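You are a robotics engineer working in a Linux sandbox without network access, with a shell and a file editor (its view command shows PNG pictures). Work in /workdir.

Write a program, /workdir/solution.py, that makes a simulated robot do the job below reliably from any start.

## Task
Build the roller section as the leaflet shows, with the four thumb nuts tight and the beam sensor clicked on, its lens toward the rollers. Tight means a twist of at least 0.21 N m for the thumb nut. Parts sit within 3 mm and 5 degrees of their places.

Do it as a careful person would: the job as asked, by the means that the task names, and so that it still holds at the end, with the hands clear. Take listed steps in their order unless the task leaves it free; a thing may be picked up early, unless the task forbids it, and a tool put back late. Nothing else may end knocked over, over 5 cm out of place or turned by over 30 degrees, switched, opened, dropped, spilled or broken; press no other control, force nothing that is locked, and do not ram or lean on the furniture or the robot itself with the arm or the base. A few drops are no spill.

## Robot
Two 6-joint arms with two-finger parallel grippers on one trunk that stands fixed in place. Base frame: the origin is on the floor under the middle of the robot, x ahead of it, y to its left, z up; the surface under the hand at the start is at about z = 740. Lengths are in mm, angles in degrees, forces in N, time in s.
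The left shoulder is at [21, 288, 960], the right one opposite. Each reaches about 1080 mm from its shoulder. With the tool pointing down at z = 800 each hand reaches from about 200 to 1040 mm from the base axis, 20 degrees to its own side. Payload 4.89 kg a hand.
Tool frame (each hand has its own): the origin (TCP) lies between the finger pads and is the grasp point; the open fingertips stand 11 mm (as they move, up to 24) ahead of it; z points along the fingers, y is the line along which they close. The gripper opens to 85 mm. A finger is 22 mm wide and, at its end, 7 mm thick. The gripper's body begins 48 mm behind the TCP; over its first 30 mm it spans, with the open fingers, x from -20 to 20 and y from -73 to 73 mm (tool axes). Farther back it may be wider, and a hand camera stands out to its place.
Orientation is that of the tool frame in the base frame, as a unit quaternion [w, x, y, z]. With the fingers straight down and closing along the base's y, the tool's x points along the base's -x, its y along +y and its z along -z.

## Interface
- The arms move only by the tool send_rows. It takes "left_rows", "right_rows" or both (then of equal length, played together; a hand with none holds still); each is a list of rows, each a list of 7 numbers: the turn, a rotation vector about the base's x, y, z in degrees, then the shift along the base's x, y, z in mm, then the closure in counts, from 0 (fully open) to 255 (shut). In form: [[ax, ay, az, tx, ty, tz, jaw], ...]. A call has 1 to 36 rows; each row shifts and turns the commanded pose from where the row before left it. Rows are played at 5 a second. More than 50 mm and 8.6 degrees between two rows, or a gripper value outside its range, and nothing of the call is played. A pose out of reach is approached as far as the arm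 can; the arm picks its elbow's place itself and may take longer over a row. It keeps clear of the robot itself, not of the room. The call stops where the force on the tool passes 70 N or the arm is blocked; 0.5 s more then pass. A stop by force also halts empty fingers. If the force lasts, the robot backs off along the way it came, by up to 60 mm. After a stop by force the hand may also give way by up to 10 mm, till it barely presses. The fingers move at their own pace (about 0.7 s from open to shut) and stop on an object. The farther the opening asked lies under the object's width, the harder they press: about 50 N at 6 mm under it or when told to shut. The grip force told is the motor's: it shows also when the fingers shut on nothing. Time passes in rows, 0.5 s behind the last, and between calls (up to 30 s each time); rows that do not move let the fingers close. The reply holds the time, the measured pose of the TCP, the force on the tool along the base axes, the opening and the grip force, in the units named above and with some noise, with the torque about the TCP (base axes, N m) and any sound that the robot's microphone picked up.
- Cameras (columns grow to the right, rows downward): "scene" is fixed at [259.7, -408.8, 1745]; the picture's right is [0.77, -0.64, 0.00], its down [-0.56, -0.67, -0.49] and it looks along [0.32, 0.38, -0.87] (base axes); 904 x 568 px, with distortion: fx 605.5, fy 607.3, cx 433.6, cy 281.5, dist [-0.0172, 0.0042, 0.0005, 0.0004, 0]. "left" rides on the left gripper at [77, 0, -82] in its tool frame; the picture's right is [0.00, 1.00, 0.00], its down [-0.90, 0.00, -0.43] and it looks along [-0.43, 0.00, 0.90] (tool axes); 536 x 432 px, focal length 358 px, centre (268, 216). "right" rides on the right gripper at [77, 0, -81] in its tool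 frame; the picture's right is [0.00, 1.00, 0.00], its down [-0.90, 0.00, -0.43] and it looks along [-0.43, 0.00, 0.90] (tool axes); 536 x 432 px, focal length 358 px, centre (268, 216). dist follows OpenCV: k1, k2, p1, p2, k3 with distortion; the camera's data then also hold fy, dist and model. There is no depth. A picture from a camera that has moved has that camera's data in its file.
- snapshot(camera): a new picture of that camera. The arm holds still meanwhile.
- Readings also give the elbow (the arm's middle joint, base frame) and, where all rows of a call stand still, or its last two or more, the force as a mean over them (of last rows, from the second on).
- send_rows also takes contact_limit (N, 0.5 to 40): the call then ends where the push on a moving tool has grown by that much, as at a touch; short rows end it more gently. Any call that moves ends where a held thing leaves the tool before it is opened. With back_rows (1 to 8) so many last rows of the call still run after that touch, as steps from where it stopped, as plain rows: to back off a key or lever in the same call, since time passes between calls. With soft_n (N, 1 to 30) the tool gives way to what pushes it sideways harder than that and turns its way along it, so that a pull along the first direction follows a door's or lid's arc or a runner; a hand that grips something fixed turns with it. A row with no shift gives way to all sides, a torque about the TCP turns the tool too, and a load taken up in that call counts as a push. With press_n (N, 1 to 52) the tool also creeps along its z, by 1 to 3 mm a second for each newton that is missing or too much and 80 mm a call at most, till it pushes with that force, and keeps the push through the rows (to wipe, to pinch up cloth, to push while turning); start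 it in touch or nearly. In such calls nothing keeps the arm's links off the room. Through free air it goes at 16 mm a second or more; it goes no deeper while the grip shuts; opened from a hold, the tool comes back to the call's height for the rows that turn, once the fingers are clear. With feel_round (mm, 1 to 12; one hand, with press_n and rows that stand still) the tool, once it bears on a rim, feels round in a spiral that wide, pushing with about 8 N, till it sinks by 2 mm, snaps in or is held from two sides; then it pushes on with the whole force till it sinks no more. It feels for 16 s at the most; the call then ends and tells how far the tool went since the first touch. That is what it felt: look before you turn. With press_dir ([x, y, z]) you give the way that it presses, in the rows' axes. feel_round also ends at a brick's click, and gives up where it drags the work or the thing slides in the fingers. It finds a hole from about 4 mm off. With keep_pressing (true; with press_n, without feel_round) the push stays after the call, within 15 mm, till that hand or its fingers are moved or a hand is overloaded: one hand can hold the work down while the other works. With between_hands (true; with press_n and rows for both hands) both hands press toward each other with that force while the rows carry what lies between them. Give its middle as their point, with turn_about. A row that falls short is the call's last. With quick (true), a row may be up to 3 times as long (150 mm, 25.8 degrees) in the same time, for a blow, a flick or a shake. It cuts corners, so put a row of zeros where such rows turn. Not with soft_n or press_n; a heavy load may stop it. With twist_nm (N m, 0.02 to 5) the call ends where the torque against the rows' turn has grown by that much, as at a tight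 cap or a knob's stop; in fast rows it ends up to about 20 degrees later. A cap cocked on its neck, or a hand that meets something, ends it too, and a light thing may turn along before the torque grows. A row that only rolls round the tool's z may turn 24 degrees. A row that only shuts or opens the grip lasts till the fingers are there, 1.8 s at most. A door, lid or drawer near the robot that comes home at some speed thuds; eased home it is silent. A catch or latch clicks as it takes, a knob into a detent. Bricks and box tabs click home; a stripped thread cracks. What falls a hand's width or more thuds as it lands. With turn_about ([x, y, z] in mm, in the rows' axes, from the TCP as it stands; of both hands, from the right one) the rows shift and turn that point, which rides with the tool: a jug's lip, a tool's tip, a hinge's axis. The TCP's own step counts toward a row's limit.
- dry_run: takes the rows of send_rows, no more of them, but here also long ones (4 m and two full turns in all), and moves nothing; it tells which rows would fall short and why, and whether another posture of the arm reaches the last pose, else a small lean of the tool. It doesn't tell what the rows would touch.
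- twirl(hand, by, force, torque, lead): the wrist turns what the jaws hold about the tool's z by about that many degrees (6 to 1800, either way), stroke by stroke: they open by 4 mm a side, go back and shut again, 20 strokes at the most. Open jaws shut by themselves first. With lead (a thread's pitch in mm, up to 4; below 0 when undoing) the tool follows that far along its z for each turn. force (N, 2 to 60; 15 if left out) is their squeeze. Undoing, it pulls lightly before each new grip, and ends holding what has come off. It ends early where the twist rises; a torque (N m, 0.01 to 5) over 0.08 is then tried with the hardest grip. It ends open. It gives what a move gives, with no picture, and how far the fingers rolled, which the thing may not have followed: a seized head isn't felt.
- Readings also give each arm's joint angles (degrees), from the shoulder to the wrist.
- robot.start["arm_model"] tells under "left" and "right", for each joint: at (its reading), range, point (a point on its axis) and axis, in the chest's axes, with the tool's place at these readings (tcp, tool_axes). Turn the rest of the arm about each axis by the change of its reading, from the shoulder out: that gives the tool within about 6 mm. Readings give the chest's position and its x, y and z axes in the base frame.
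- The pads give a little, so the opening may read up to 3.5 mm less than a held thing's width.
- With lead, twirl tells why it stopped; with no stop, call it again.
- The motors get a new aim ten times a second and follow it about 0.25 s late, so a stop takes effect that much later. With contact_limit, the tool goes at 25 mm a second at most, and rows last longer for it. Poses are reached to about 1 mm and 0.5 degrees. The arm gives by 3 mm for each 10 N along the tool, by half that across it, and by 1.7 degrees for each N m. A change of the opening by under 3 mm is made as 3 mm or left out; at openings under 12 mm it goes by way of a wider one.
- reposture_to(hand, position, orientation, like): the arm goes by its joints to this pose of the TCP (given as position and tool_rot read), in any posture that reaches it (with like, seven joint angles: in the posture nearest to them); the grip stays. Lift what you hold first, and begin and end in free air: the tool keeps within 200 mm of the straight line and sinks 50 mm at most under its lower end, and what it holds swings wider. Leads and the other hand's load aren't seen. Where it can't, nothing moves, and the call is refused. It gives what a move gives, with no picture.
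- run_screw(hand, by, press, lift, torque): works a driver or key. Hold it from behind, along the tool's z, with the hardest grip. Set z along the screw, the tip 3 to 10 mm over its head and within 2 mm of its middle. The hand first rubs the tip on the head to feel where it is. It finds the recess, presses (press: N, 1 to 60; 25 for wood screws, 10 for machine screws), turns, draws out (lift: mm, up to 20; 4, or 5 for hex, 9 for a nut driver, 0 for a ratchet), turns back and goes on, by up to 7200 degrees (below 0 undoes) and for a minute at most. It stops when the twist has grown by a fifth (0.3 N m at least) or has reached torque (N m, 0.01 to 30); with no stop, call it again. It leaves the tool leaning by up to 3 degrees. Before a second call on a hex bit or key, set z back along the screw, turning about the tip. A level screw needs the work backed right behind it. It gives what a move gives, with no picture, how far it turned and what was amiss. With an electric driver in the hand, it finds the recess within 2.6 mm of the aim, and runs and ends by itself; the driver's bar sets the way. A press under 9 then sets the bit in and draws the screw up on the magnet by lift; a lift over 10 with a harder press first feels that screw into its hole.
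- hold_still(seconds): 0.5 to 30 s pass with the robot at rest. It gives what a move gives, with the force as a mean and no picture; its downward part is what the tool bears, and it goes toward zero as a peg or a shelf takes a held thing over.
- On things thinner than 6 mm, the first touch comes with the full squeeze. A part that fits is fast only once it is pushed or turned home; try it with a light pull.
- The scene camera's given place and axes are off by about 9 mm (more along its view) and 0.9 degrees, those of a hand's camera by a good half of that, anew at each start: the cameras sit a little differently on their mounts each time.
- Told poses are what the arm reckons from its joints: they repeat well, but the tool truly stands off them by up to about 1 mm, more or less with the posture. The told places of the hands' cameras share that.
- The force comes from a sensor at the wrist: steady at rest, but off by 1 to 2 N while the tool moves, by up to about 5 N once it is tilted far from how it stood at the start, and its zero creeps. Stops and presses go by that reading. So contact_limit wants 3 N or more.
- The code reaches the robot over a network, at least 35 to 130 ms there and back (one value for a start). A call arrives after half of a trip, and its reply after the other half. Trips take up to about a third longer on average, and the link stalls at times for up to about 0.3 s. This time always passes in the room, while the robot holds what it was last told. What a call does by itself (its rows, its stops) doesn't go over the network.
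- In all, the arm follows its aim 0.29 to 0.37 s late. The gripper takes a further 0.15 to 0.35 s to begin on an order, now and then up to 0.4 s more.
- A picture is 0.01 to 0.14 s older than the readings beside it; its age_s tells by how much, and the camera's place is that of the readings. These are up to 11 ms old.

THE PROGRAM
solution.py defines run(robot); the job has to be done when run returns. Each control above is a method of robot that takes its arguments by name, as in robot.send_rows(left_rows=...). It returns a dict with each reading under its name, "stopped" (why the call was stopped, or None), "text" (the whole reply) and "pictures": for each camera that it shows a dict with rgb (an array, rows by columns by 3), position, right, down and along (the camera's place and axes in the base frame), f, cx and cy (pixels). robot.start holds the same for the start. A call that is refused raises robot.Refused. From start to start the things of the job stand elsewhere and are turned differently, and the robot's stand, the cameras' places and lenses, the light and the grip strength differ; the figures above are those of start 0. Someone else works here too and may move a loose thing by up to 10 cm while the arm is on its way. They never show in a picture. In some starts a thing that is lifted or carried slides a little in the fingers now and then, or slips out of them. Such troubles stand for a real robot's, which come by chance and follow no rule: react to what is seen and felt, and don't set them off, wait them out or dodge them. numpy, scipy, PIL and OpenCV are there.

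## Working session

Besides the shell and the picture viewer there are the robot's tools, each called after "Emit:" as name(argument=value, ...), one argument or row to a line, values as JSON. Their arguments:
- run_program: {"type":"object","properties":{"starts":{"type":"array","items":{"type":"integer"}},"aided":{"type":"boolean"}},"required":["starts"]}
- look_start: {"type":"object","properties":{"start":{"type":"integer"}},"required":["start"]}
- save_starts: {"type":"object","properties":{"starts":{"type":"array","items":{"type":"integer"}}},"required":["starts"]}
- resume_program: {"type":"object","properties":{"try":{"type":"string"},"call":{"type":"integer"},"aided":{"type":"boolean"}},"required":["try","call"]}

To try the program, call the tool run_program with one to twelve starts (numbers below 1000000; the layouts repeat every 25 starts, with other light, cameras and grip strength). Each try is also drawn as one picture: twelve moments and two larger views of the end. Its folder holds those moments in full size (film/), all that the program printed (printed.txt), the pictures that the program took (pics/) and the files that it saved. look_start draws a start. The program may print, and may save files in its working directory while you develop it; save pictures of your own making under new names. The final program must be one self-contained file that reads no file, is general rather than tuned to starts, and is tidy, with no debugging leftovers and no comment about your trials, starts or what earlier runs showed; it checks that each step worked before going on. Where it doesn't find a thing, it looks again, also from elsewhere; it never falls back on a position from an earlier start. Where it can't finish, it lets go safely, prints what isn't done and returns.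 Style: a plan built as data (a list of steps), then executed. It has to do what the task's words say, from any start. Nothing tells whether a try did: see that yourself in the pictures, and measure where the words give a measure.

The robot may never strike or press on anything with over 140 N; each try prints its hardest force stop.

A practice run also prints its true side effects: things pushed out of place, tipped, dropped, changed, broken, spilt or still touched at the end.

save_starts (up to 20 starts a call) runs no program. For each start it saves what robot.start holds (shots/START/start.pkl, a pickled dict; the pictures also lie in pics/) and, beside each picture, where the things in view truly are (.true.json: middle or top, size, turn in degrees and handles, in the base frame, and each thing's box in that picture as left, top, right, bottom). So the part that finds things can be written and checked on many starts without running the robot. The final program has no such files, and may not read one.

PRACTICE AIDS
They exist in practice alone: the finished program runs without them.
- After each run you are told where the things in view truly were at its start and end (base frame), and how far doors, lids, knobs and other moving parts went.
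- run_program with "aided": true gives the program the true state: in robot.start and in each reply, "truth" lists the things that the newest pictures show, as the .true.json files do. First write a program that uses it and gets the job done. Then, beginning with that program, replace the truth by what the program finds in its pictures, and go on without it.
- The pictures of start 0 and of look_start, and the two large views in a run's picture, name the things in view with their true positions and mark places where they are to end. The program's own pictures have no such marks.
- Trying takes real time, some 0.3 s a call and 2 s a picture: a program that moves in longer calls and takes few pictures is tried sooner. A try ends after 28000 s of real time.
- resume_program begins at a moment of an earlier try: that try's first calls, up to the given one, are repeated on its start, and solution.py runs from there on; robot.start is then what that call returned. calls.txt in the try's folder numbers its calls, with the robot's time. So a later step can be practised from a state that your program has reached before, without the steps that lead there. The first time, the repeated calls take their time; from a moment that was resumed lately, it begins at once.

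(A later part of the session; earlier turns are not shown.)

```bash
cd /workdir/dev; cat src/30_view.py src/35_find.py
```

```text
# ------------------------------------------------------------------------------------ pictures

def tip_lead(width):
    """How far the fingertips stand ahead of the TCP at an opening."""
    return float(np.interp(width, (0, 16, 30, 45, 60, 72, 86), (24.0, 23.9, 23.2, 21.5, 18.7, 15.6, 11.0)))


def finger_shadow(width):
    """Boxes in the tool frame that cover all of the gripper that its own camera sees."""
    inner, tip = width / 2, tip_lead(width)
    solids = []
    for side in (-1, 1):
        for half_x, thickness, z in ((11, 8, (-40, 0)), (9, 16, (-45, -12)), (20, 60, (-90, -38))):
            y = sorted((side * inner, side * (inner + thickness)))
            solids.append(box((-half_x, half_x), y, (tip + z[0], tip + z[1]), edged=False))
    return Shape(solids)


# How much a pixel looks like a kind of thing. Its light is 1 and its two tints are 0 on the bare bench.
LOOKS = {
    'bench': lambda light, red, gold: ramp(light, 0.62, 0.75) * ramp(-np.maximum(abs(red), abs(gold)), -0.09, -0.05),
    'frame': lambda light, red, gold: ramp(-red - gold, 0.27, 0.4),
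    'tray': lambda light, red, gold: ramp(gold, 0.04, 0.1) * ramp(-gold, -0.4, -0.3) * ramp(-red, -0.3, -0.2),
    'leaflet': lambda light, red, gold: ramp(0.3 * (light - 1) - red - gold, 0.04, 0.14) * ramp(light, 0.8, 0.95),
    'lane roller': lambda light, red, gold: (ramp(-red - gold, 0.04, 0.12) * ramp(red + gold, -0.45, -0.33)
                                             * ramp(light, 0.5, 0.7)),
    'brake roller': lambda light, red, gold: ramp(red, 0.15, 0.3) * ramp(gold, 0.04, 0.11) * ramp(-gold, -0.4, -0.3),
    'keeper bar': lambda light, red, gold: (ramp(0.3 * (light - 1) - red - gold, 0.06, 0.18) * ramp(light, 0.8, 1)
                                            * ramp(red + gold, -0.4, -0.3)),
    'guide rail': lambda light, red, gold: ramp(gold - 0.8 * red, 0.1, 0.22) * ramp(red, -0.25, -0.15),
    'thumb nut': lambda light, red, gold: ramp(-light - 2 * (red + gold), -0.75, -0.45) * ramp(red + gold, -0.45, -0.32),
    'bright': lambda light, red, gold: ramp(light, 0.7, 1.0),
    'black': lambda light, red, gold: cv2.GaussianBlur(ramp(-light, -0.55, -0.25), (0, 0), 1),
    'end stop': lambda light, red, gold: ramp(red, 0.25, 0.45) * ramp(-gold, -0.14, -0.07),
    'beam sensor': lambda light, red, gold: ramp(-red, 0.16, 0.3) * ramp(gold, -0.12, -0.03),
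}


def picture_layer(method):
    """A property that is kept for the few views used last, since it is as large as a picture."""
    return property(lru_cache(6)(method))


class View:
    """A picture of a hand camera. The camera's pose is the tool's, followed by the hand's mount."""

    def __init__(self, picture, tool, width, hand):
        self.rgb = picture['rgb']
        self.f, self.centre = picture['f'], np.array([picture['cx'], picture['cy']]) - 0.5
        self.size = np.array(self.rgb.shape[1::-1])
        self.tool, self.hand = tool, hand
        self.fingers = Body('fingers', tool, finger_shadow(width))

    @property
    def camera(self):
        return self.tool @ self.hand.mount

    @property
    def eye(self):
        return self.camera[:3, 3]

    def project(self, points):
        local = apply(inverse(self.camera), points)
        return self.f * local[..., :2] / np.maximum(local[..., 2:], 1.0) + self.centre

    def bench_spots(self):
        """Where the rays through the picture's blocks of 4 x 4 pixels meet the bench."""
        pixels = np.stack(np.meshgrid(*(np.arange(1.5, size, 4) for size in self.size)), -1)
        rays = np.dstack([(pixels - self.centre) / self.f, np.ones(pixels.shape[:2])]) @ self.camera[:3, :3].T
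        return self.eye + rays * ((TABLE - self.eye[2]) / np.minimum(rays[..., 2:], -1e-3))

    @cached_property
    def uncovered(self):
        """1 where the fingers are not in the way, else 0."""
        mask = np.ones(self.size[::-1], np.uint8)
        for solid in self.fingers.shape.solids:
            corners = self.project(apply(self.tool, solid.corners)).clip(-1e4, 1e4)
            cv2.fillConvexPoly(mask, cv2.convexHull(corners.astype(np.int32)), 0)
        return cv2.erode(mask, np.ones((13, 13), np.uint8))

    @cached_property
    def bench_colour(self):
        spots, colours = self.bench_spots(), self.smooth[2::4, 2::4]
        r, g, b = np.moveaxis(colours + 1, 2, 0)
        bench = (self.uncovered[2::4, 2::4] > 0) & (abs(spots[..., 0] - 820) < 320) & (abs(spots[..., 1]) < 620)
        beige = bench & (abs(r / g - 1.13) < 0.17) & (abs(b / g - 0.84) < 0.14) & (g > 60)
        return np.median(colours[beige if beige.sum() > 100 else g > 0], 0)

    def steepness(self):
        """A weight for each pixel that falls off quickly as its ray leaves the vertical."""
        weights = unit(self.bench_spots() - self.eye)[..., 2].astype(np.float32) ** 12
        return cv2.resize(weights, tuple(self.size)) * self.uncovered

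    @picture_layer
    def smooth(self):
        return cv2.GaussianBlur(self.rgb.astype(np.float32), (0, 0), 0.7)

    @picture_layer
    def tints(self):
        """Light, red over green and green over blue, all against the colour of the bench."""
        r, g, b = (layer / level for layer, level in zip(cv2.split(self.smooth), self.bench_colour))
        most = np.maximum(np.maximum(r, g), b) + 0.08
        return (r + g + b) / 3, (r - g) / most, (g - b) / most

    @picture_layer
    def grain(self):
        """The direction of the picture's edges, as cosine and sine of twice their angle; 0 where it is plain."""
        root = np.sqrt(self.smooth + 10)
        x, y = (cv2.Sobel(root, -1, *order, scale=1 / 8) for order in ((1, 0), (0, 1)))
        xx, xy, yy = (sum(cv2.split(a * b)) for a, b in ((x, x), (x, y), (y, y)))
        return np.dstack([xx - yy, 2 * xy]) / (xx + yy + 0.4)[..., None]

    @lru_cache(6)
    def likeness(self, kind):
        return cv2.morphologyEx(LOOKS[kind](*self.tints), cv2.MORPH_CLOSE, np.ones((3, 3), np.uint8))

    def shows(self, points, others=(), border=4):
        pixels = self.project(points)
        seen = ((pixels >= border) & (pixels < self.size - 1 - border)).all(1)
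        for body, grow in [(self.fingers, 2.0)] + [(other, 1.0) for other in others if other.kind != 'tray']:
            which = np.flatnonzero(seen)
            seen[which] = ~body.hides(self.eye, points[which], -grow)
        return seen


def sample(image, pixels):
    pixels = pixels.astype(np.float32)
    return cv2.remap(image, pixels[..., 0], pixels[..., 1], cv2.INTER_LINEAR, borderMode=cv2.BORDER_REPLICATE)


class Edges:
    """Points along those edges of a body that a picture should show, to be sought in it.

    Slope tells by how many pixels each moves across its edge per mm. The three ways of seeking
    set by how many pixels it misses the picture's edge, and how clear that edge is (0 to 1).
    """

    def __init__(self, view, body, others=()):
        local, ways, outs = body.shape.outline(apply(inverse(body.pose), view.eye))
        points = apply(body.pose, local)
        pixels = view.project(points)
        along = view.project(apply(body.pose, local + 0.1 * ways)) - pixels
        keep = view.shows(points, others) & (np.linalg.norm(along, axis=1) > 0.02)
        self.view, self.body = view, body
        self.local, self.ways, self.points, self.pixels = local[keep], ways[keep], points[keep], pixels[keep]
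        self.outs, self.along = outs[keep] @ body.pose[:3, :3].T, unit(along[keep])
        self.across = self.along[:, ::-1] * (-1, 1)
        moves = [(view.project(self.points + 0.1 * axis) - self.pixels) / 0.1 for axis in (X, Y, Z)]
        self.slope = np.stack([(move * self.across).sum(1) for move in moves], 1)
        self.miss, self.weight = np.zeros((2, keep.sum()))
        self.counted = np.ones(keep.sum(), bool)
        doubled = (self.along @ (1, 1j)) ** 2
        self.lengthwise = np.abs(self.ways[:, 0]) > 0.7 if body.shape.long else (doubled * doubled.sum().conj()).real > 0

    def seek(self, image, reach, strength_of, clear):
        if not self.counted.any():
            return self
        steps = np.arange(-reach - 1.0, reach + 1.01, 0.5)
        lines = self.pixels[:, None] + steps[None, :, None] * self.across[:, None]
        profile = sum(sample(image, lines + s * self.along[:, None]) for s in (-1, 0, 1)) / 3
        strength = strength_of(profile[:, 2:] - profile[:, :-2]) / clear
        peak = (strength[:, 1:-1] >= strength[:, :-2]) & (strength[:, 1:-1] > strength[:, 2:])
        merit = np.minimum(strength[:, 1:-1], 3) * peak * np.exp(-0.8 * (steps[2:-2] / reach) ** 2)
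        best = merit.argmax(1) + 1
        before, top, after = (strength[np.arange(len(best)), best + k] for k in (-1, 0, 1))
        self.miss = steps[best + 1] + 0.25 * np.clip((before - after) / (before - 2 * top + after - 1e-9), -1, 1)
        self.weight = np.clip(top - 0.25, 0, 1) * (merit.max(1) > 0) * self.counted
        return self

    def by_colour(self, reach):
        """Seeks the silhouette where the body's colour ends."""
        outward = np.sign((self.slope * self.outs).sum(1))
        self.counted = outward != 0
        return self.seek(self.view.likeness(self.body.kind), reach, lambda change: -change * outward[:, None], 0.12)

    def by_contrast(self, reach):
        """Seeks the nearest clear edge. Edges that blur into a neighbour are left out."""
        i, j = cKDTree(self.pixels).query_pairs(5.0, output_type='ndarray').T
        gap = np.abs(((self.pixels[i] - self.pixels[j]) * self.across[i]).sum(1))
        close = (gap > 0.6) & (gap < 2.4) & (np.abs((self.along[i] * self.along[j]).sum(1)) > 0.97)
        self.counted[i[close]] = self.counted[j[close]] = False
        return self.seek(self.view.smooth, reach, lambda change: np.linalg.norm(change, axis=2), 16.0)

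    def ends(self):
        """For each end of a long body, or for all of a small one: its edge points and its shiny points."""
        shape = self.body.shape
        for end in (-1, 1) if shape.long else (0,):
            group, shiny = (end * points[:, 0] >= 0.76 * abs(end) * shape.high[0] for points in (self.local, shape.shiny))
            if group.sum() > 15:
                yield group, shape.shiny[shiny]

    def by_pattern(self, reach):
        """Seeks the pattern of each end as a whole."""
        shifts = np.array(list(itertools.product(range(-reach, reach + 1), repeat=2)))
        for group, shiny in self.ends():
            fits = self.agreement(group, shifts)
            spots = self.view.project(apply(self.body.pose, shiny))
            dullness = ramp(-sample(self.view.tints[0], spots[:, None] + shifts), -1.0, -0.5).mean(0)
            best = (fits - 0.2 * dullness - 0.05 * ((shifts / reach) ** 2).sum(1)).argmax()
            self.miss[group], self.weight[group] = self.across[group] @ shifts[best], ramp(fits[best], 0.1, 0.4)
        return self

    def agreement(self, group, shifts):
        """How well the picture's edges run along those of a group of points, at each shift."""
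        u, v = self.across[group].T
        grain = sample(self.view.grain, self.pixels[group, None] + shifts)
        fits = (grain * np.c_[u * u - v * v, 2 * u * v][:, None]).sum(2)
        lengthwise = self.lengthwise[group]
        return sum(fits[part].sum(0) / (part.sum() + 1) for part in (lengthwise, ~lengthwise)) / 2

    def equations(self, axes, softness):
        """Weighted rows that tie a nudge of the pose 'axes' to the misses."""
        slope, arm = self.slope @ axes[:3, :3], apply(inverse(axes), self.points)
        weight = np.sqrt(self.weight / (1 + (self.miss / softness) ** 2))
        return np.c_[slope, np.radians(np.cross(arm, slope))] * weight[:, None], self.miss * weight


def rounds(way, *reaches):
    return tuple((way, reach) for reach in reaches)


FINE = rounds(Edges.by_contrast, 3, 2, 2)


# ------------------------------------------------------------------------------------ finding things

BENCH, COARSE_CELL = np.array([(380.0, -760.0), (1240.0, 760.0)]), 5

# A stance is a way to rest on the bench: a pose, and how far a thing may be off it along and
# about the base axes, if it lies along x.
LYING, LEANING = np.array([10, 10, 0.5, 0.2, 0.2, 30]), np.array([10, 10, 6, 0.01, 4, 10])
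ROLLER_STANCES = [(shift(z=17), LEANING), (shift(z=12.5), LYING), (shift(z=24), LYING), (shift(z=20.5), LEANING / 2)]
SENSOR_STANCES = [(shift(z=11) @ turn(Y, 90), LYING), (shift(z=20), LYING),
                  (shift(z=13) @ turn(Y, 90) @ turn(Z, 90), LYING)]

# Per kind: how many there are, their stances, the level and the headings at which they are
# sought, and the rounds by which a fit closes in from a first guess.
Search = namedtuple('Search', 'count stances level yaws coarse')
BY_COLOUR, BY_PATTERN = rounds(Edges.by_colour, 16, 10, 6, 4), rounds(Edges.by_pattern, 14, 8, 4)
SEARCH = {
    'frame': Search(1, [(shift(), LYING)], 25, (0, 180), BY_COLOUR),
    'keeper bar': Search(2, [(shift(z=4), LYING)], 6, (0, 180), BY_COLOUR[1:]),
    'guide rail': Search(2, [(shift(z=14), LYING)], 22, (0, 180), BY_COLOUR),
    'end stop': Search(1, [(shift(z=28), LYING)], 28, (0, 180), rounds(Edges.by_colour, 30, 22) + BY_COLOUR),
    'beam sensor': Search(1, SENSOR_STANCES, 11, (0, 180), BY_COLOUR),
    'leaflet': Search(1, [(shift(), LYING)], 1, (-135, -45), BY_COLOUR),
    'thumb nut': Search(4, [(shift(z=8), LYING)], 13, (0, 180), BY_PATTERN[1:]),
    'brake roller': Search(1, ROLLER_STANCES, 17, (0, 180), BY_PATTERN),
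    'lane roller': Search(7, ROLLER_STANCES, 17, (0, 180), BY_PATTERN),
    'tray': Search(2, [(shift(), LYING), (turn(Z, 90), LYING)], 10, (0, 180), BY_COLOUR),
}
PARTS = [kind for kind in SEARCH if kind not in FIXTURES]
BELIEVED, SURE = 0.38, 0.52

# Bare steel and black plastic have no colour of their own. Per cue: a look, where the part shows it when it
# lies flat, how high, and a weight.
CUES = {
    'lane roller': (('lane roller', SHAPES['lane roller'], 3, 0.5), ('black', ROLLER_CAPS, 6, 1.0),
                    ('keeper bar', ROLLER_GLEAM, 7, 1.0)),
    'thumb nut': (('thumb nut', SHAPES['thumb nut'], 1, 1.0), ('bright', NUT_BUSH, 3, 1.0)),
}


def chart(views, kind, level, cell):
    """A map, on a level, of how much each spot looks like the kind. Steep looks count most."""
    size = tuple(int(n) for n in (BENCH[1] - BENCH[0])[::-1] / cell)
    to_base = np.array([[0, cell, BENCH[0, 0]], [cell, 0, BENCH[0, 1]], [0, 0, level], [0, 0, 1]])
    total, weight = np.zeros((2, size[1], size[0]), np.float32)
    for view in views:
        lens = np.array([[view.f, 0, view.centre[0]], [0, view.f, view.centre[1]], [0, 0, 1]])
        warp = lens @ inverse(view.camera)[:3] @ to_base
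        steepness = view.steepness()
        for layer, image in ((total, view.likeness(kind) * steepness), (weight, steepness)):
            layer += cv2.warpPerspective(image, warp, size, flags=cv2.INTER_LINEAR | cv2.WARP_INVERSE_MAP)
    return (total + 0.3e-3) / (weight + 1e-3)


def stencil(body, level, cell):
    """Weights that are positive on the body, as seen from above, and negative around it.

    What stands high above the level is left out, for it shifts with the viewpoint.
    """
    def distance_to(cells):
        return cv2.distanceTransform((~cells).astype(np.uint8), cv2.DIST_L2, 3) * cell / 3

    half = int((body.radius + 14) / cell)
    heights = np.full((6 * half + 3,) * 2, -np.inf)
    body.draw_top(heights, np.full(2, -(half + 1 / 3) * cell), cell / 3)
    inside = np.isfinite(heights) & (heights < level + 60)
    around = (distance_to(np.isfinite(heights)) > 3) & (distance_to(inside) < 11)
    weights = inside / inside.sum() - around / around.sum()
    return 9 * cv2.resize(weights, (2 * half + 1,) * 2, interpolation=cv2.INTER_AREA).astype(np.float32)


def turned(weights, yaw):
    return cv2.warpAffine(weights, cv2.getRotationMatrix2D((len(weights) // 2,) * 2, yaw, 1), weights.shape)


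def covered(bodies, size, area, cell):
    """The cells of a map that the bodies cover."""
    heights = np.full(size, -np.inf)
    for body in bodies:
        body.draw_top(heights, area[0], cell)
    return np.isfinite(heights)


def spot(views, kind, known, rest=None, raised=0.0):
    """Guesses, the best first, of where a thing of the kind lies: as usual, or else turned by rest and raised."""
    search = SEARCH[kind]
    model = Body(kind, search.stances[0][0] if rest is None else rest)
    cell = 1.5 if model.radius < 40 else 2.5
    taken = [body for body in known if body.kind not in ('frame', 'tray')]
    cues, lies_flat = [], model.pose[2, 2] > 0.9
    for look, shape, rise, weight in CUES[kind] if kind in CUES and lies_flat else [(kind, model.shape, 0, 1.0)]:
        looks = chart(views, look, TABLE + search.level + rise + raised, cell)
        looks[covered(taken, looks.shape, BENCH, cell) & (look != 'black')] = 0.3
        cues.append((looks, weight * stencil(Body(kind, model.pose, shape), search.level, cell)))
    best, best_yaw = np.zeros((2, *looks.shape), np.float32)
    for yaw in np.arange(*search.yaws, min(15.0, math.degrees(6 / model.radius))):
        score = sum(cv2.filter2D(looks, -1, turned(weights, yaw)) for looks, weights in cues)
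        best_yaw[score > best] = yaw
        np.maximum(best, score, out=best)
    while best.max() > 0.2:
        peak = np.unravel_index(best.argmax(), best.shape)
        place = flat(*(BENCH[0] + cell * np.array(peak)), TABLE, best_yaw[peak])
        yield place
        taken = covered([Body(kind, place @ model.pose)], best.shape, BENCH, cell)
        taken[peak] = True
        best[cv2.dilate(taken.astype(np.uint8), np.ones((5, 5), np.uint8)) > 0] = 0


def fit(body, views, leeway, others=(), schedule=FINE):
    """Moves the body till its edges lie on those in the pictures.

    Leeway tells how far it may be off at first, along and about its own axes.
    """
    first, stiffness = body.pose, 1 / np.square(leeway)
    for way, reach in schedule:
        matrix, pull = np.diag(stiffness), -stiffness * offset(first, body.pose)
        for view in views:
            rows, misses = way(Edges(view, body, others), reach).equations(body.pose, reach / 4)
            matrix, pull = matrix + rows.T @ rows / 4, pull + rows.T @ misses / 4
        body.pose = nudged(body.pose, np.linalg.solve(matrix, pull))


def in_own_axes(leeway, rest):
    """The leeway along and about the axes of a body that is turned by rest."""
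    return (np.reshape(leeway, (2, 3)) @ np.abs(rest[:3, :3]).round()).ravel()


def belief(body, views, others=()):
    """How well the pictures bear out the body's edges and the pattern of its ends (0 to 1)."""
    hits, counts = np.zeros((2, 3))
    for view in views:
        edges = Edges(view, body, others).by_contrast(2)
        good = edges.weight * (np.abs(edges.miss) < 0.6 + 0.5 * np.linalg.norm(edges.slope, axis=1))
        for i, group in enumerate((edges.lengthwise, ~edges.lengthwise)):
            hits[i], counts[i] = hits[i] + good[group].sum(), counts[i] + edges.counted[group].sum()
        for group, _ in edges.ends():
            hits[2] += edges.agreement(group, np.zeros((1, 2)))[0] * group.sum()
            counts[2] += group.sum()
    along, across, pattern = hits / (counts + 3)
    return float(math.sqrt(along * across) + pattern) / 2 if counts[2] else math.sqrt(along * across)


def support(body, views, others=()):
    """The share of the body's visible edges that the pictures show, or None if hardly any are visible."""
    hits = []
    for view in views:
        edges = Edges(view, body, others).by_contrast(2)
        hits += list((edges.weight * (np.abs(edges.miss) < 0.8 + 0.3 * np.linalg.norm(edges.slope, axis=1)))[edges.counted])
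    return float(np.mean(hits)) if len(hits) > 20 else None


def best_views(body, views, count=3):
    """The pictures that show most of the body, from near by and from above."""
    points = apply(body.pose, body.shape.corners)
    worth = np.array([view.shows(points).mean() * unit(view.eye - body.at)[2] ** 2 / np.linalg.norm(view.eye - body.at)
                      for view in views])
    return [views[i] for i in np.argsort(-worth)[:count] if worth[i] > 0.3 * worth.max()]


def near(body, bodies, within=20.0):
    return [other for other in bodies
            if other is not body and np.linalg.norm(other.at - body.at) < body.radius + other.radius + within]


def clash(body, other):
    """Whether two bodies would stand in each other."""
    if 'tray' in (body.kind, other.kind):
        return not (body.loose or other.loose) and np.linalg.norm(body.at - other.at) < 170
    small, large = sorted((body, other), key=lambda one: one.radius)
    return (large.shape.depth(apply(inverse(large.pose) @ small.pose, small.shape.filling), 0) > 1).mean() > 0.05


def best_stance(kind, place, views, known):
    """The body that explains a guess best."""
    tries = []
    for rest, leeway in SEARCH[kind].stances:
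        body = Body(kind, place @ rest)
        own, others = best_views(body, views), near(body, known)
        fit(body, own, in_own_axes(leeway, rest), others, SEARCH[kind].coarse + FINE)
        body.trust = belief(body, own, others) - 0.005 * leeway[2]
        tries.append(body)
        if tries[0].trust < 0.1 and kind.endswith('roller'):
            break
    return max(tries, key=lambda body: body.trust)


def distinct(guesses, known, least):
    """The guesses, the best first, that are trusted enough and stand neither in a known body nor in a better one."""
    found = []
    for body in sorted(guesses, key=lambda guess: -guess.trust):
        if body.trust > least and not any(clash(body, other) for other in near(body, known + found)):
            found.append(body)
    return found


def find(views, kind, count, known, least=BELIEVED):
    """Up to count things of the kind that the pictures show lying as usual, besides the known bodies."""
    guesses, found = [], []
    for place in itertools.islice(spot(views, kind, known), count + (16 if kind == 'lane roller' else 6)):
        for slide in (0, -18, 18) if kind.endswith('roller') else (0,):
            guesses.append(best_stance(kind, place @ shift(slide), views, known))
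            if guesses[-1].trust > SURE or guesses[-1].trust < 0.15 and not slide:
                break
        found = distinct(guesses, known, least)
        if len(found) >= count and found[count - 1].trust > SURE:
            break
    return found[:count]


def level_heading(at):
    """The heading of the first of a pose's axes that is about level."""
    return heading(at[:3, int(abs(at[2, 0]) > 0.7)])


def refine(body, views, known, leeway, coarse=rounds(Edges.by_contrast, 6, 4)):
    """Fits a body that is about in place to the best of the pictures. Gives how well they bear it out."""
    own, others = best_views(body, views), near(body, known, 60)
    leeway = np.multiply(leeway, (1, 1, 1, 1e-3 if body.kind.endswith('roller') else 1, 1, 1))
    fit(body, own, in_own_axes(leeway, turn(Z, -level_heading(body.pose)) @ body.pose), others, coarse + FINE)
    body.trust = belief(body, own, others)
    return body.trust


def confirm(body, views, known):
    return refine(body, views, known, (3, 3, 3, 1, 1.5, 3) if body.kind.endswith('roller') else (3, 3, 0.3, 0.1, 0.1, 10))


def rolled(*angles):
    return [turn(X, angle) for angle in angles]


# The ways up in which a part may land when it falls, in groups that look alike from above.
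TUMBLES = {
    'lane roller': [rolled(0)],
    'brake roller': [rolled(0)],
    'keeper bar': [rolled(0, 90)],
    'guide rail': [rolled(0, 90, -90, 180)],
    'end stop': [rolled(0, 180, 20, -20), rolled(90, -90, 65, -65, 115, -115)],
    'thumb nut': [rolled(0, 180) + [turn(Z, yaw) @ roll for yaw in range(0, 360, 60) for roll in rolled(35, 145)],
                  rolled(90, -90, 65, -65, 115, -115)],
    'beam sensor': [[pose(rest[:3, :3]) for rest, _ in SENSOR_STANCES]],
}
FALLEN = np.array([10, 10, 6, 8, 5, 15])


def settled(kind, place, rest, heights):
    """A part that is turned by rest, as it comes to lie at a place on a map of heights."""
    shape = SHAPES[kind]
    at = place @ rest @ shift(*-np.median(shape.filling, 0))
    points = apply(at, shape.filling)
    cells = (points[:, :2] - BENCH[0]).round().astype(int)
    rises = heights.take(np.ravel_multi_index(cells.T, heights.shape, 'clip')) - points[:, 2]
    slopes = np.linspace(-0.5, 0.5, 41) * shape.long
    needs = (rises - np.outer(slopes, shape.filling[:, 0])).max(1)
    best = (needs + np.abs(slopes)).argmin()
    return Body(kind, moved(place @ turn(Y, -math.degrees(math.atan(slopes[best]))) @ inverse(place) @ at, needs[best] * Z))


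def find_anywhere(views, kind, known):
    """Guesses, the best first, at a part of the kind that may lie any way up and on anything."""
    heights = np.full((BENCH[1] - BENCH[0]).astype(int), TABLE, np.float32)
    for body in known:
        body.draw_top(heights, BENCH[0])
    heights, guesses = cv2.erode(heights, np.ones((8, 8), np.uint8)), find(views, kind, 1, known, 0.0)
    for rests, raised in itertools.product(TUMBLES[kind], (0, 22, 45, 70)):
        for place in itertools.islice(spot(views, kind, known, rests[0], raised), 8 if kind == 'lane roller' else 3):
            for body in (settled(kind, place, rest, heights) for rest in rests):
                if abs(body.at[2] - TABLE - SEARCH[kind].level - raised) < 25:
                    body.trust = refine(body, views, known, FALLEN, SEARCH[kind].coarse) - 0.02
                    guesses.append(body)
    return distinct(guesses, known, 0.2)


def right_way_round(frame, views):
    """The frame's pose, turned end for end if the peg and the deep slots show it so."""
    def agreement(at):
        hits = []
        for view in views:
            edges = Edges(view, Body('frame', at)).by_contrast(2)
            telling = (np.abs(np.abs(edges.local[:, 0]) - STOP_X) < 8) & (edges.local[:, 2] > STOP_FLOOR + 1)
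            hits += list((edges.weight * (np.abs(edges.miss) < 1))[telling])
        return np.mean(hits or [0])
    return max((frame.pose, frame.pose @ turn(Z, 180)), key=agreement)


def lens_evidence(sensor, views):
    """Above 0 if the pictures show red where a pose of the sensor puts its lens, below 0 if they do not."""
    total, spots = 0.0, apply(sensor, LENS)
    for view in views:
        toward = view.eye - spots.mean(0)
        size = sensor[:3, 1] @ toward * view.f / (toward @ toward)
        if size > 0.25 and view.shows(spots).all():
            total += (size - 0.2) * (2 * ramp(sample(view.tints[1], view.project(spots)[None]), 0.1, 0.3).mean() - 1)
    return total


def orient(sensor, views):
    """Turns the sensor, a plain box but for its lens, to have that where the pictures show it."""
    flips = ((shift(), 0.1), (turn(X, 180), 0.05), (turn(Y, 180), 0), (turn(Z, 180), 0))
    sensor.pose = sensor.pose @ max(flips, key=lambda flip: lens_evidence(sensor.pose @ flip[0], views) + flip[1])[0]


def bench_top(views, bodies, cell=COARSE_CELL):
    """A map of the cells where the bench top is bare, or would be without the loose bodies."""
    bare = (chart(views, 'bench', TABLE, cell) > 0.7).astype(np.uint8)
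    labels = cv2.connectedComponents(cv2.morphologyEx(bare, cv2.MORPH_OPEN, np.ones((5, 5))))[1]
    middle = labels[:, labels.shape[1] // 6:-labels.shape[1] // 6]
    top = np.isin(labels, middle[middle > 0])
    rows, columns = np.flatnonzero(top.mean(1) > 0.2), np.flatnonzero(top.mean(0) > 0.4)
    under = covered([body for body in bodies if body.loose], top.shape, BENCH, cell).astype(np.uint8)
    result = np.zeros_like(under)
    window = np.s_[rows[0]:rows[-1], columns[0]:columns[-1]]
    result[window] = (top | cv2.dilate(under, np.ones((9, 9), np.uint8)))[window]
    return cv2.morphologyEx(result, cv2.MORPH_CLOSE, np.ones((3, 3)))


def calibrate(hand, views, frame):
    """Finds how the hand's camera really sits, from pictures of the frame taken from many sides.

    The unknowns are the frame's pose, the camera's mount and a little play of the arm at each picture.
    """
    told, standing = [view.tool for view in views], frame.pose
    count = 12 + 6 * len(views)
    for way, reach in rounds(Edges.by_colour, 20, 14, 10, 7, 5, 4) + rounds(Edges.by_contrast, 3, 3, 2, 2, 2):
        play = np.repeat((0.05, 0.01) if reach > 3 else (0.3, 0.03), 3)
        leeway = np.r_[30, 30, 0.03, 0.01, 0.01, 30, 5, 5, 5, 0.6, 0.6, 0.6, np.tile(play, len(views))]
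        strayed = [offset(standing, frame.pose), offset(MOUNT, hand.mount)]
        strayed += [offset(tool, view.tool) for tool, view in zip(told, views)]
        matrix, pull = np.diag(leeway ** -2), -np.concatenate(strayed) / leeway ** 2
        for i, view in enumerate(views):
            edges = way(Edges(view, frame), reach)
            (own, misses), (mount, _), (arm, _) = (edges.equations(axes, reach / 4)
                                                   for axes in (frame.pose, view.camera, view.tool))
            rows = np.zeros((len(misses), count))
            rows[:, :12], rows[:, 12 + 6 * i:18 + 6 * i] = np.c_[own, -mount], -arm
            matrix, pull = matrix + rows.T @ rows, pull + rows.T @ misses
        steps = np.linalg.solve(matrix, pull).reshape(-1, 6)
        frame.pose, hand.mount = nudged(frame.pose, steps[0]), nudged(hand.mount, steps[1])
        for view, step in zip(views, steps[2:]):
            view.tool = nudged(view.tool, step)
```

```bash
cd /workdir/dev; cat src/40_hand.py; sed -n 1,230p src/50_plan.py
```

```text
# ------------------------------------------------------------------------------------ the arms

MOUNT = pose(np.array([[0, -0.90262, -0.43043], [1, 0, 0], [0, -0.43043, 0.90262]]), (77, 0, -82))
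DOWN = pose(np.diag([-1.0, 1.0, -1.0]))
HAND_LENGTH, WRIST_LENGTH, ARM_OFFSET, FULL_STRETCH = 242.0, 100.0, 134.0, 816.0
ARM_STIFFNESS = 2.0
Posture = namedtuple('Posture', 'stretch roll bend joints')


def pointing(at, yaw=0.0, pitch=0.0):
    """A tool pose with the fingers down, leaning by pitch toward the heading yaw."""
    return flat(*at, yaw) @ turn(Y, -pitch) @ DOWN


class Trouble(Exception):
    """Something did not work out as it should."""


class Link:
    """The robot and its newest readings."""

    def __init__(self, robot):
        self.robot, self.readings, self.sounds = robot, robot.start, ''

    def call(self, control, **arguments):
        try:
            reply = getattr(self.robot, control)(**arguments)
        except self.robot.Refused as refusal:
            raise Trouble(f'{control} was refused: {refusal}') from refusal
        if control != 'snapshot':
            self.readings = reply
        self.sounds += ''.join(line for line in reply['text'].splitlines() if line.startswith('heard'))
        return reply


class Hand:
    """One arm with its gripper and camera."""

    def __init__(self, link, name):
        self.link, self.name = link, name
        self.side = 1 if name == 'left' else -1
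        self.base = np.add(link.readings['chest position'], link.robot.start['arm_model'][name]['point'][0])
        self.mount, self.jaw, self.held, self.failed_at = MOUNT.copy(), 0, None, []

    def reading(self, what):
        return np.array(self.link.readings[f'{self.name}_{what}'], float)

    @property
    def tool(self):
        w, x, y, z = self.reading('tool_rot')
        return pose(Rotation.from_quat([x, y, z, w]).as_matrix(), self.reading('position'))

    @property
    def width(self):
        return float(self.reading('grip_width'))

    @property
    def load(self):
        """The upward force on the tool, and the torque that would pivot a part between the pads."""
        return np.array([self.reading('contact_force')[2], self.reading('ft_torque') @ self.tool[:3, 1]])

    def posture(self, tool):
        """How far the arm is stretched at a tool pose, how its wrist is rolled and bent, and where that is."""
        wrist = tool[:3, 3] - HAND_LENGTH * tool[:3, 2] - self.base
        aside = math.asin(min(1.0, ARM_OFFSET / math.hypot(*wrist[:2])))
        bearing = math.atan2(wrist[1], wrist[0]) + self.side * aside
        cos, sin = math.cos(bearing), math.sin(bearing)
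        ahead, across = np.array([cos, sin, 0]), np.array([-sin, cos, 0])
        link = unit(ahead * -tool[2, 2] + Z * (ahead @ tool[:3, 2]))
        end = wrist - WRIST_LENGTH * link
        roll = heading((-link @ tool[:3, 0], -link @ tool[:3, 1]))
        joints = self.base + np.array([wrist, end, end + self.side * ARM_OFFSET * across])
        return Posture(math.hypot(end @ ahead, end[2]), roll, math.degrees(math.asin(across @ tool[:3, 2])), joints)

    def strain(self, tool):
        """A cost that grows toward the limits of the arm, and is infinite beyond them."""
        stretch, roll, bend, _ = self.posture(tool)
        crossing = -self.side * tool[1, 3]
        if not (230 < stretch <= FULL_STRETCH and abs(roll) < 170 and abs(bend) < 62 and crossing < 260):
            return math.inf
        return float(np.interp(stretch, (780, 806, 816), (0, 1.3, 6))) + 0.004 * abs(roll) + 0.004 * max(0, crossing + 100)

    def reluctance(self, tool):
        """A cost for poses like those at which the hand has failed before."""
        return 5 * sum(np.abs(tool - other)[:3, 3].max() < 8 and np.abs(tool - other)[:3, :3].max() < 0.12
                       for other in self.failed_at)

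    def pulled_in(self, tool, spare=2.0):
        """The pose, shifted toward the arm's base as far as is needed to reach it."""
        inward = unit((self.base - tool[:3, 3] + HAND_LENGTH * tool[:3, 2]) * (1, 1, 0))
        for _ in range(3):
            tool = moved(tool, inward * 1.1 * max(0.0, self.posture(tool).stretch - FULL_STRETCH + spare))
        return tool

    def looking_at(self, target, distance, yaw, pitch=0.0):
        """The tool pose at which the camera has the target in the middle of its picture."""
        tool = pointing((0, 0, 0), yaw, pitch)
        return moved(tool, target - apply(tool @ self.mount, distance * Z))

    def way_to(self, goal, via=()):
        """Poses on straight lines by some spots to the goal, turning so that the wrist does not roll past its stop."""
        start, ways = self.tool, []
        spots = np.array([start[:2, 3], *via, goal[:2, 3]])
        marks = np.r_[0, np.cumsum(np.linalg.norm(np.diff(spots, axis=0), axis=1) + 1e-3)]
        shortest = (heading(goal[:3, 1]) - heading(start[:3, 1]) + 180) % 360 - 180
        for spin in (shortest, shortest - math.copysign(360, shortest)):
            lean, climb = turn_vector(inverse(turn(Z, spin) @ start) @ goal), goal[2, 3] - start[2, 3]
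            count = math.ceil(max(math.hypot(marks[-1], climb) / 40, (abs(spin) + np.linalg.norm(lean)) / 7.5))
            ways.append([pose((turn(Z, t * spin) @ start @ turn(lean, t))[:3, :3],
                              [*(np.interp(t * marks[-1], marks, line) for line in spots.T), start[2, 3] + t * climb])
                         for t in np.linspace(0, 1, count + 1)])
        return min(ways, key=lambda way: np.abs(np.diff([self.posture(tool).roll for tool in way])).sum() + len(way))

    def send(self, rows, **options):
        """Plays rows of turns and shifts. Gives the reason if they were stopped."""
        rows = [[*map(float, row), self.jaw] for row in rows]
        for first in range(0, len(rows), 36):
            stopped = self.link.call('send_rows', **{f'{self.name}_rows': rows[first:first + 36]}, **options)['stopped']
            if stopped:
                return stopped
        return None

    def rows_through(self, goals, step=45.0, turn_step=8.0):
        rows, start = [], self.tool
        for goal in goals:
            change = np.r_[turn_vector(goal @ inverse(start)), goal[:3, 3] - start[:3, 3]]
            count = math.ceil(max(np.linalg.norm(change[:3]) / turn_step, np.linalg.norm(change[3:]) / step, 0.01))
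            rows += [change / count] * count
            start = goal
        return rows

    def go(self, *goals, step=45.0, rest=0, **options):
        return self.send(self.rows_through(goals, step) + [np.zeros(6)] * rest, **options)

    def upright_way(self, start, height):
        """Poses straight above or below a pose up to a height, as far as the arm reaches them."""
        rises = np.linspace(0, height - start[2, 3], 2 + int(abs(height - start[2, 3]) / 25))
        return [self.pulled_in(moved(start, rise * Z), 0.0) for rise in rises[1:]]

    def settle(self, goal, points, tolerance):
        """Brings points that ride with the tool to where they are at the goal. Gives the largest miss.

        The arm makes no small steps, so each correction goes by way of a pose a little higher.
        """
        for attempt in range(5):
            misses = (apply(goal, points) - apply(self.tool, points))[:, :2]
            worst = np.linalg.norm(misses, axis=1).max()
            if worst < tolerance * (1 + 0.35 * attempt) or attempt == 4:
                return worst
            aim = goal
            if np.abs(turn_vector(goal @ inverse(self.tool))).max() < 0.3:
                aim = moved(self.tool, np.r_[misses.mean(0), goal[2, 3] - self.tool[2, 3]])
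            self.go(moved(aim, 4 * Z), aim, rest=1)

    def rise(self, height):
        self.go(*self.upright_way(self.tool, self.tool[2, 3] + height), rest=1)

    def lower(self, level, touch, beyond=0.0, rest=1):
        """Goes down to a level, and a little beyond, unless something is touched. Gives how far it fell short."""
        self.go(moved(self.tool, (level - beyond - self.tool[2, 3]) * Z), step=4, rest=rest, contact_limit=touch)
        return self.tool[2, 3] - level

    def weigh(self):
        self.send([np.zeros(6)] * 4)
        return self.load

    def wiggle(self, radius, sink=0.0):
        """Circles twice round where the tool stands, while it sinks."""
        spots = np.vstack([(0, 0), *[circle((0, 0), radius, 6)] * 2, (0, 0)])
        self.send([(0, 0, 0, x, y, -sink / 13) for x, y in np.diff(spots, axis=0)] + [np.zeros(6)] * 3)

    def press(self, force, **options):
        """Pushes down with a force, then takes the push off again."""
        free = self.load[0]
        self.send([np.zeros(6)] * 8, press_n=force, press_dir=[0, 0, -1], **options)
        self.go(moved(self.tool, max(0.0, self.load[0] - free) / ARM_STIFFNESS * Z))

    def set_opening(self, width):
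        self.jaw = int(round(np.clip(255 * (1 - width / 85.3), 0, 255)))

    def grip(self, width):
        self.set_opening(width)
        self.send([np.zeros(6)])

    def snap(self):
        picture = self.link.call('snapshot', camera=self.name)['pictures'][self.name]
        axes = Rotation.from_matrix(np.stack([picture[k] for k in ('right', 'down', 'along')], 1)).as_matrix()
        return View(picture, pose(axes @ MOUNT[:3, :3].T, self.reading('position')), self.width, self)


# ------------------------------------------------------------------------------------ room for the gripper

def skin(x, y, z, step):
    """Points all over the surface of a box."""
    points = np.array(list(itertools.product(*(spaced(*span, step) for span in (x, y, z)))))
    return points[((points == points.min(0)) | (points == points.max(0))).any(1)]


# How thick a finger and its links are, by the height above its tip.
FINGER = ((0, 7.5), (10, 7.5), (10.4, 13.7), (35, 13.7), (41, 21), (47, 31), (56, 32), (67, 39), (80, 44), (96, 50))


@lru_cache
def finger_points(width, opening):
    """Points around the room that the fingers and their links sweep as they shut from an opening to a width."""
    layers, inner = [], opening / 2
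    for rise in (*np.arange(0, 54, 3.5), *range(56, 103, 6)):
        outer = min(inner + np.interp(rise, *zip(*FINGER)), 73)
        half, z = 11 if rise < 36 else 14, tip_lead(width) - rise
        ring = np.array(list(itertools.product(spaced(-half, half, 3), spaced(width / 2, outer, 3), [z])))
        layers.append(ring[(np.abs(ring[:, 0]) == half) | (ring[:, 1] == outer) | (rise == 0)])
        if rise > 36:
            layers.append([(x, y, z) for x in (-20, 20) for y in spaced(width / 2, inner + 13, 4)])
    points = np.vstack(layers)
    return np.vstack([points, points * (1, -1, 1)])


BODY_POINTS = np.vstack([skin((-20, 20), (-25, 25), (-78, -48), 9), skin((20, 70), (-15, 15), (-135, -105), 9),
                         apply(MOUNT, skin((-22, 22), (-22, 22), (-35, 2), 8))]
                        + [np.c_[circle((0, 0), 45, 24), np.full(24, z)] for z in range(-186, -77, 12)])
WRIST_RADIUS = 65


class Room:
    """How high things stand within an area, with margins of several sizes around them."""

    def __init__(self, bodies, area, margins=(6.0, 3.5, 2.0, 1.0), cell=1.0):
        self.corner, self.cell = area[0], cell
        heights = np.zeros(((area[1] - area[0]) / cell).astype(int), np.float32)
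        for body in bodies:
            body.draw_top(heights, self.corner, cell)
        self.maps = []
        for margin in margins:
            span = np.arange(-int(margin / cell), int(margin / cell) + 1) * cell
            disk = (np.hypot(span, span[:, None]) <= margin + 0.3).astype(np.uint8)
            self.maps.append(np.maximum(cv2.dilate(heights, disk) + 0.6 * margin, TABLE + 0.5))
        self.wide = cv2.dilate(self.maps[0], np.ones((int(1.6 * WRIST_RADIUS / cell),) * 2, np.uint8)) + WRIST_RADIUS

    def overlap(self, points, heights):
        """By how much the points would have to rise to clear a map."""
        cells = ((points[:, :2] - self.corner) / self.cell).round().astype(int)
        return (heights.take(np.ravel_multi_index(cells.T, heights.shape, 'clip')) - points[:, 2]).max()

    def arm_overlap(self, hand, tool):
        return max(self.overlap(apply(tool, BODY_POINTS), self.maps[0]), self.overlap(hand.posture(tool).joints, self.wide))

    def tightness(self, points):
        """A cost that grows as the points come near to things."""
        return next((cost for cost, heights in zip((0, 1, 3, 8), self.maps) if self.overlap(points, heights) < 0), math.inf)


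def around(point, reach):
    return point[:2] + np.array([[-reach], [reach]])


# ------------------------------------------------------------------------------------ grasps
# A grasp is the tool's pose in the axes of the part. A twin is a turn that leaves the part as it is
# or, in taking it, one by which it tips into the pads as they shut. Costs tell how awkward each is.

Grasp = namedtuple('Grasp', 'tool width cost taken put')


def pinch(point, pitch, dip, width):
    """The tool pose aimed at a point, with the fingers' lowest corner dip under that."""
    lean = math.radians(pitch)
    return pointing(point, 0, pitch) @ shift(z=(dip - 11 * abs(math.sin(lean))) / math.cos(lean) - tip_lead(width))


def twins(rolls=(), level=0.0):
    """A long part turned end for end, and rolled either way about a line along it."""
    return [(turn(Z, yaw) @ shift(z=level) @ turn(X, roll) @ shift(z=-level), 0.2 * abs(roll))
            for roll in (0, *rolls, *np.negative(rolls)) for yaw in (0, 180)]


def lengthwise(width, level, dips, offsets, landmark, taken, put=twins()):
    """Grasps across a long part, best near its middle and with a landmark of it in the camera's view."""
    grasps, pitches = [], (0, 12, 24, 32, 40, 48, -15, -28, -36, -44, -52)
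    for (dip, dip_per_degree, cost), along, pitch in itertools.product(dips, offsets, pitches):
        tool = pinch((-along, 0, level), pitch, dip + dip_per_degree * abs(pitch), width)
        _, down, ahead = apply(inverse(tool @ MOUNT), (-landmark, 0, level))
        unseen = ramp(-heading((ahead, down)), 24, 33)
        cost += 0.03 * abs(along) + 5 * unseen + (0.05 if pitch > 0 else -0.09) * pitch
        grasps.append(Grasp(tool, width, cost, taken, put))
    return grasps


def overturned(rolls, width, level, dip, landmark):
    """Grasps of a long part that lies rolled over, about a line at a level of its own, by one of some angles."""
    grasps = lengthwise(width, 0, ((dip, 0, 2), (dip - 3.5, 0, 6)), (-35, 0, 35, 53, 67), landmark, twins((11, 22), level))
    return [grasp._replace(tool=shift(z=level) @ roll @ grasp.tool) for roll in rolled(*rolls) for grasp in grasps]


def roller_grasps():
    """Grasps across the barrel and, for a roller that lies between others, across an end of the axle."""
    rolling = twins((9, 16, 22))
    nudging = [(twin @ shift(y=aside), cost + 4) for twin, cost in twins((9,)) for aside in (-3, 3)]
    return (lengthwise(24.5, 0, ((5.5, 0.1, 0), (3.0, 0.08, 3)), range(-60, 65, 10), 88, rolling + nudging, rolling)
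            + lengthwise(7.8, 0, ((6, 0, 16), (2, 0, 18)), (-89, 89), 0, twins((9,))))


def nut_grasps():
    """Grasps from the top, from below and from the rim, and slanting ones that serve from the rim and one face."""
    flats = [(turn(Z, 45 * i), 0) for i in range(8)]
    askew = flats + [(turn(Z, 45 * i + angle), 4) for i in range(8) for angle in (-13, 13)]
    width, edge = 25.9, turn(Y, -90)
    tools = [(pinch((0, 0, 2), pitch, 6 + 0.045 * pitch, width), 0.08 * pitch) for pitch in (0, 10, 19, 28, 35)]
    tools += [(turn(X, 180) @ pinch((0, 0, -2), pitch, 4.5, width), 1 + 0.08 * abs(pitch)) for pitch in (0, 15, 28, -22)]
    tools += [(edge @ flat(1.8 + aside, 0, 0, yaw) @ pinch((0, 0, 0), pitch, 8, width), 2 + 0.4 * abs(aside) + 0.08 * pitch)
              for aside, yaw, pitch in itertools.product((0, -7, 7), (0, 180), (0, 22))]
    for face, (yaw, pitch) in itertools.product(rolled(0, 180), ((0, 35), (180, -47), (180, -54))):
        lean = math.radians(abs(pitch))
        tip = (11.5 - 11 * math.cos(lean), 0, 11 * math.sin(lean) - 6.8)
        tools.append((face @ pointing(tip, yaw, pitch) @ shift(z=-tip_lead(width)), 5))
    faces = [Grasp(edge @ turn(Z, yaw) @ pinch((0, 0, 0), 0, 7, 16), 15.8, 6, flats, flats) for yaw in (90, -90)]
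    return [Grasp(tool, width, cost, askew, flats) for tool, cost in tools] + faces


def sensor_grasps():
    """Grasps across each pair of faces, from all round."""
    grasps = []
    for faces, width, cost in ((shift(), 25.9, 0), (turn(Z, 90), 22.0, 1), (turn(X, 90), 40.0, 2)):
        for side, lean, yaw in itertools.product((0, 90, 180, 270), (0, 12, -12, 24, -24, 35, -35, 45), (0, 180)):
            axes = faces @ turn(Y, side + lean) @ pointing((0, 0, 0), yaw)
            skews = [(axes @ turn(axis, angle) @ inverse(axes), 0.25 * abs(angle))
                     for axis, angle in ((X, 0), (X, 15), (X, -15), (Z, 15), (Z, -15))]
            grasps += [Grasp(axes @ shift(z=-back), width, cost + extra, skews, skews[:1]) for back, extra in ((21.5, 0), (27, 4))]
    return grasps


@lru_cache
def grasps_of(kind):
    """The grasps of a kind of part at which neither the palm nor the camera meets it, the cheapest first."""
    grasps = {
        'lane roller': roller_grasps,
        'brake roller': roller_grasps,
        'keeper bar': lambda: (lengthwise(15.8, 0, ((2.3, 0, 0),), range(-3, 82, 7), STUD_X, twins((11, 22)))
                               + overturned((90, -90), 7.8, 0, 6.3, STUD_X)),
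        'guide rail': lambda: (lengthwise(15.8, 7, ((6.5, 0.12, 0),), range(-3, 82, 7), STUD_X, twins((11, 22), 7))
                               + overturned((90, -90), 13.8, 7, 6.3, STUD_X) + overturned((180,), 15.8, 7, 5.3, STUD_X)),
        'thumb nut': nut_grasps,
        'end stop': lambda: (lengthwise(18.0, 17, ((10, 0.1, 0), (3, 0.1, 2)), range(-60, 65, 12), 85,
                                        twins((8, 15, 22, 29, 35), 17))
                             + overturned((90, -90), 55.0, 0, 7, 85) + overturned((180,), 18.0, -17, 10, 85)),
        'beam sensor': sensor_grasps,
    }[kind]()
    return sorted((grasp for grasp in grasps if SHAPES[kind].depth(apply(grasp.tool, BODY_POINTS), 8).max() < -5),
                  key=lambda grasp: grasp.cost)


# A hold is a way for a hand to have a part at one place: which twin of its pose is meant, and how
# wide the fingers stand before they shut or after they let go. Gaps beside the part come with costs.
Hold = namedtuple('Hold', 'cost twin opening')
TAKING_GAPS, PUTTING_GAPS = ((8.0, 0), (5.5, 0.5), (3.5, 2), (2.2, 5)), ((5.5, 0), (3.5, 0.2), (2.2, 0.6))


def best_hold(hand, grasp, at, room, taking, most_tilt=58):
    best = Hold(math.inf, None, None)
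    gaps = TAKING_GAPS if taking else PUTTING_GAPS
    for twin, cost in grasp.taken if taking else grasp.put:
        tool = at @ twin @ grasp.tool
        if cost >= best.cost or -tool[2, 2] < math.cos(math.radians(most_tilt)):
            continue
        cost += hand.strain(tool) + 3 * (1 + tool[2, 2]) + hand.reluctance(tool)
        if cost >= best.cost or hand.posture(moved(tool, 25 * Z)).stretch > FULL_STRETCH + 1:
            continue
        if room.arm_overlap(hand, tool) > 0:
            continue
        for gap, penalty in reversed(gaps):
            opening = round(grasp.width + 2 * gap + 22 * abs(tool[2, 1]))
            total = cost + penalty + room.tightness(apply(tool, finger_points(grasp.width, opening))) * (1 if taking else 0.4)
            if total == math.inf:
                break
            if total < best.cost:
                best = Hold(total, twin, opening)
    return best


# ------------------------------------------------------------------------------------ planning

# A move takes a part to a goal, where it is let go or where the other hand relays it. A drag draws a part
# along under the shut fingers.
Move = namedtuple('Move', 'cost part hand grasp pick goal place')
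Relay = namedtuple('Relay', 'hand grasp twin')
Drag = namedtuple('Drag', 'cost part hand tool by goal')
EXTRA_MOVE, TIGHT_PICK = 12.0, 8.0
MEETING, MEETING_ROOM, RELAY_GAP = (640, 0, TABLE + 190), 18, 10
MOST_TILT = {'beam sensor': 26, 'thumb nut': 37}


def stage_turns(kind):
    """The ways up and the headings in which a part may be put down on the bench."""
    long = [(rest, 180) for rest in rolled(*(0,) if kind.endswith('roller') else (0, 90, 180))]
    rests = {'beam sensor': [(shift(), 360), (turn(Y, 90), 360)],
             'thumb nut': [(shift(), 45), (turn(Y, 90), 360), (turn(X, 180), 45)]}.get(kind, long)
    return [turn(Z, yaw) @ rest for rest, span in rests for yaw in range(0, span, 45)]


def sinks_into(part, by, other):
    """How deep a part would stand in another body after a shift."""
    return other.shape.depth(apply(inverse(other.pose) @ moved(part.pose, by), part.shape.filling), 0).max()


def keep_apart(*holds, room=MEETING_ROOM):
    """Whether two grippers, each given by a part's pose and a grasp of it, leave each other room."""
    first, second = (apply(at @ grasp.tool, np.vstack([finger_points(grasp.width, grasp.width + 2 * RELAY_GAP), BODY_POINTS]))
                     for at, grasp in holds)
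    return cKDTree(first).query(second, distance_upper_bound=room)[0].min() > room


class Planner:
    """Finds moves that bring parts to their seats among the given bodies.

    An offer tells, for a hand and a grasp, the cost of the best goal, that goal and the hold there.
    """

    def __init__(self, hands, bodies, top):
        self.hands, self.bodies, self.top = hands, bodies, top
```

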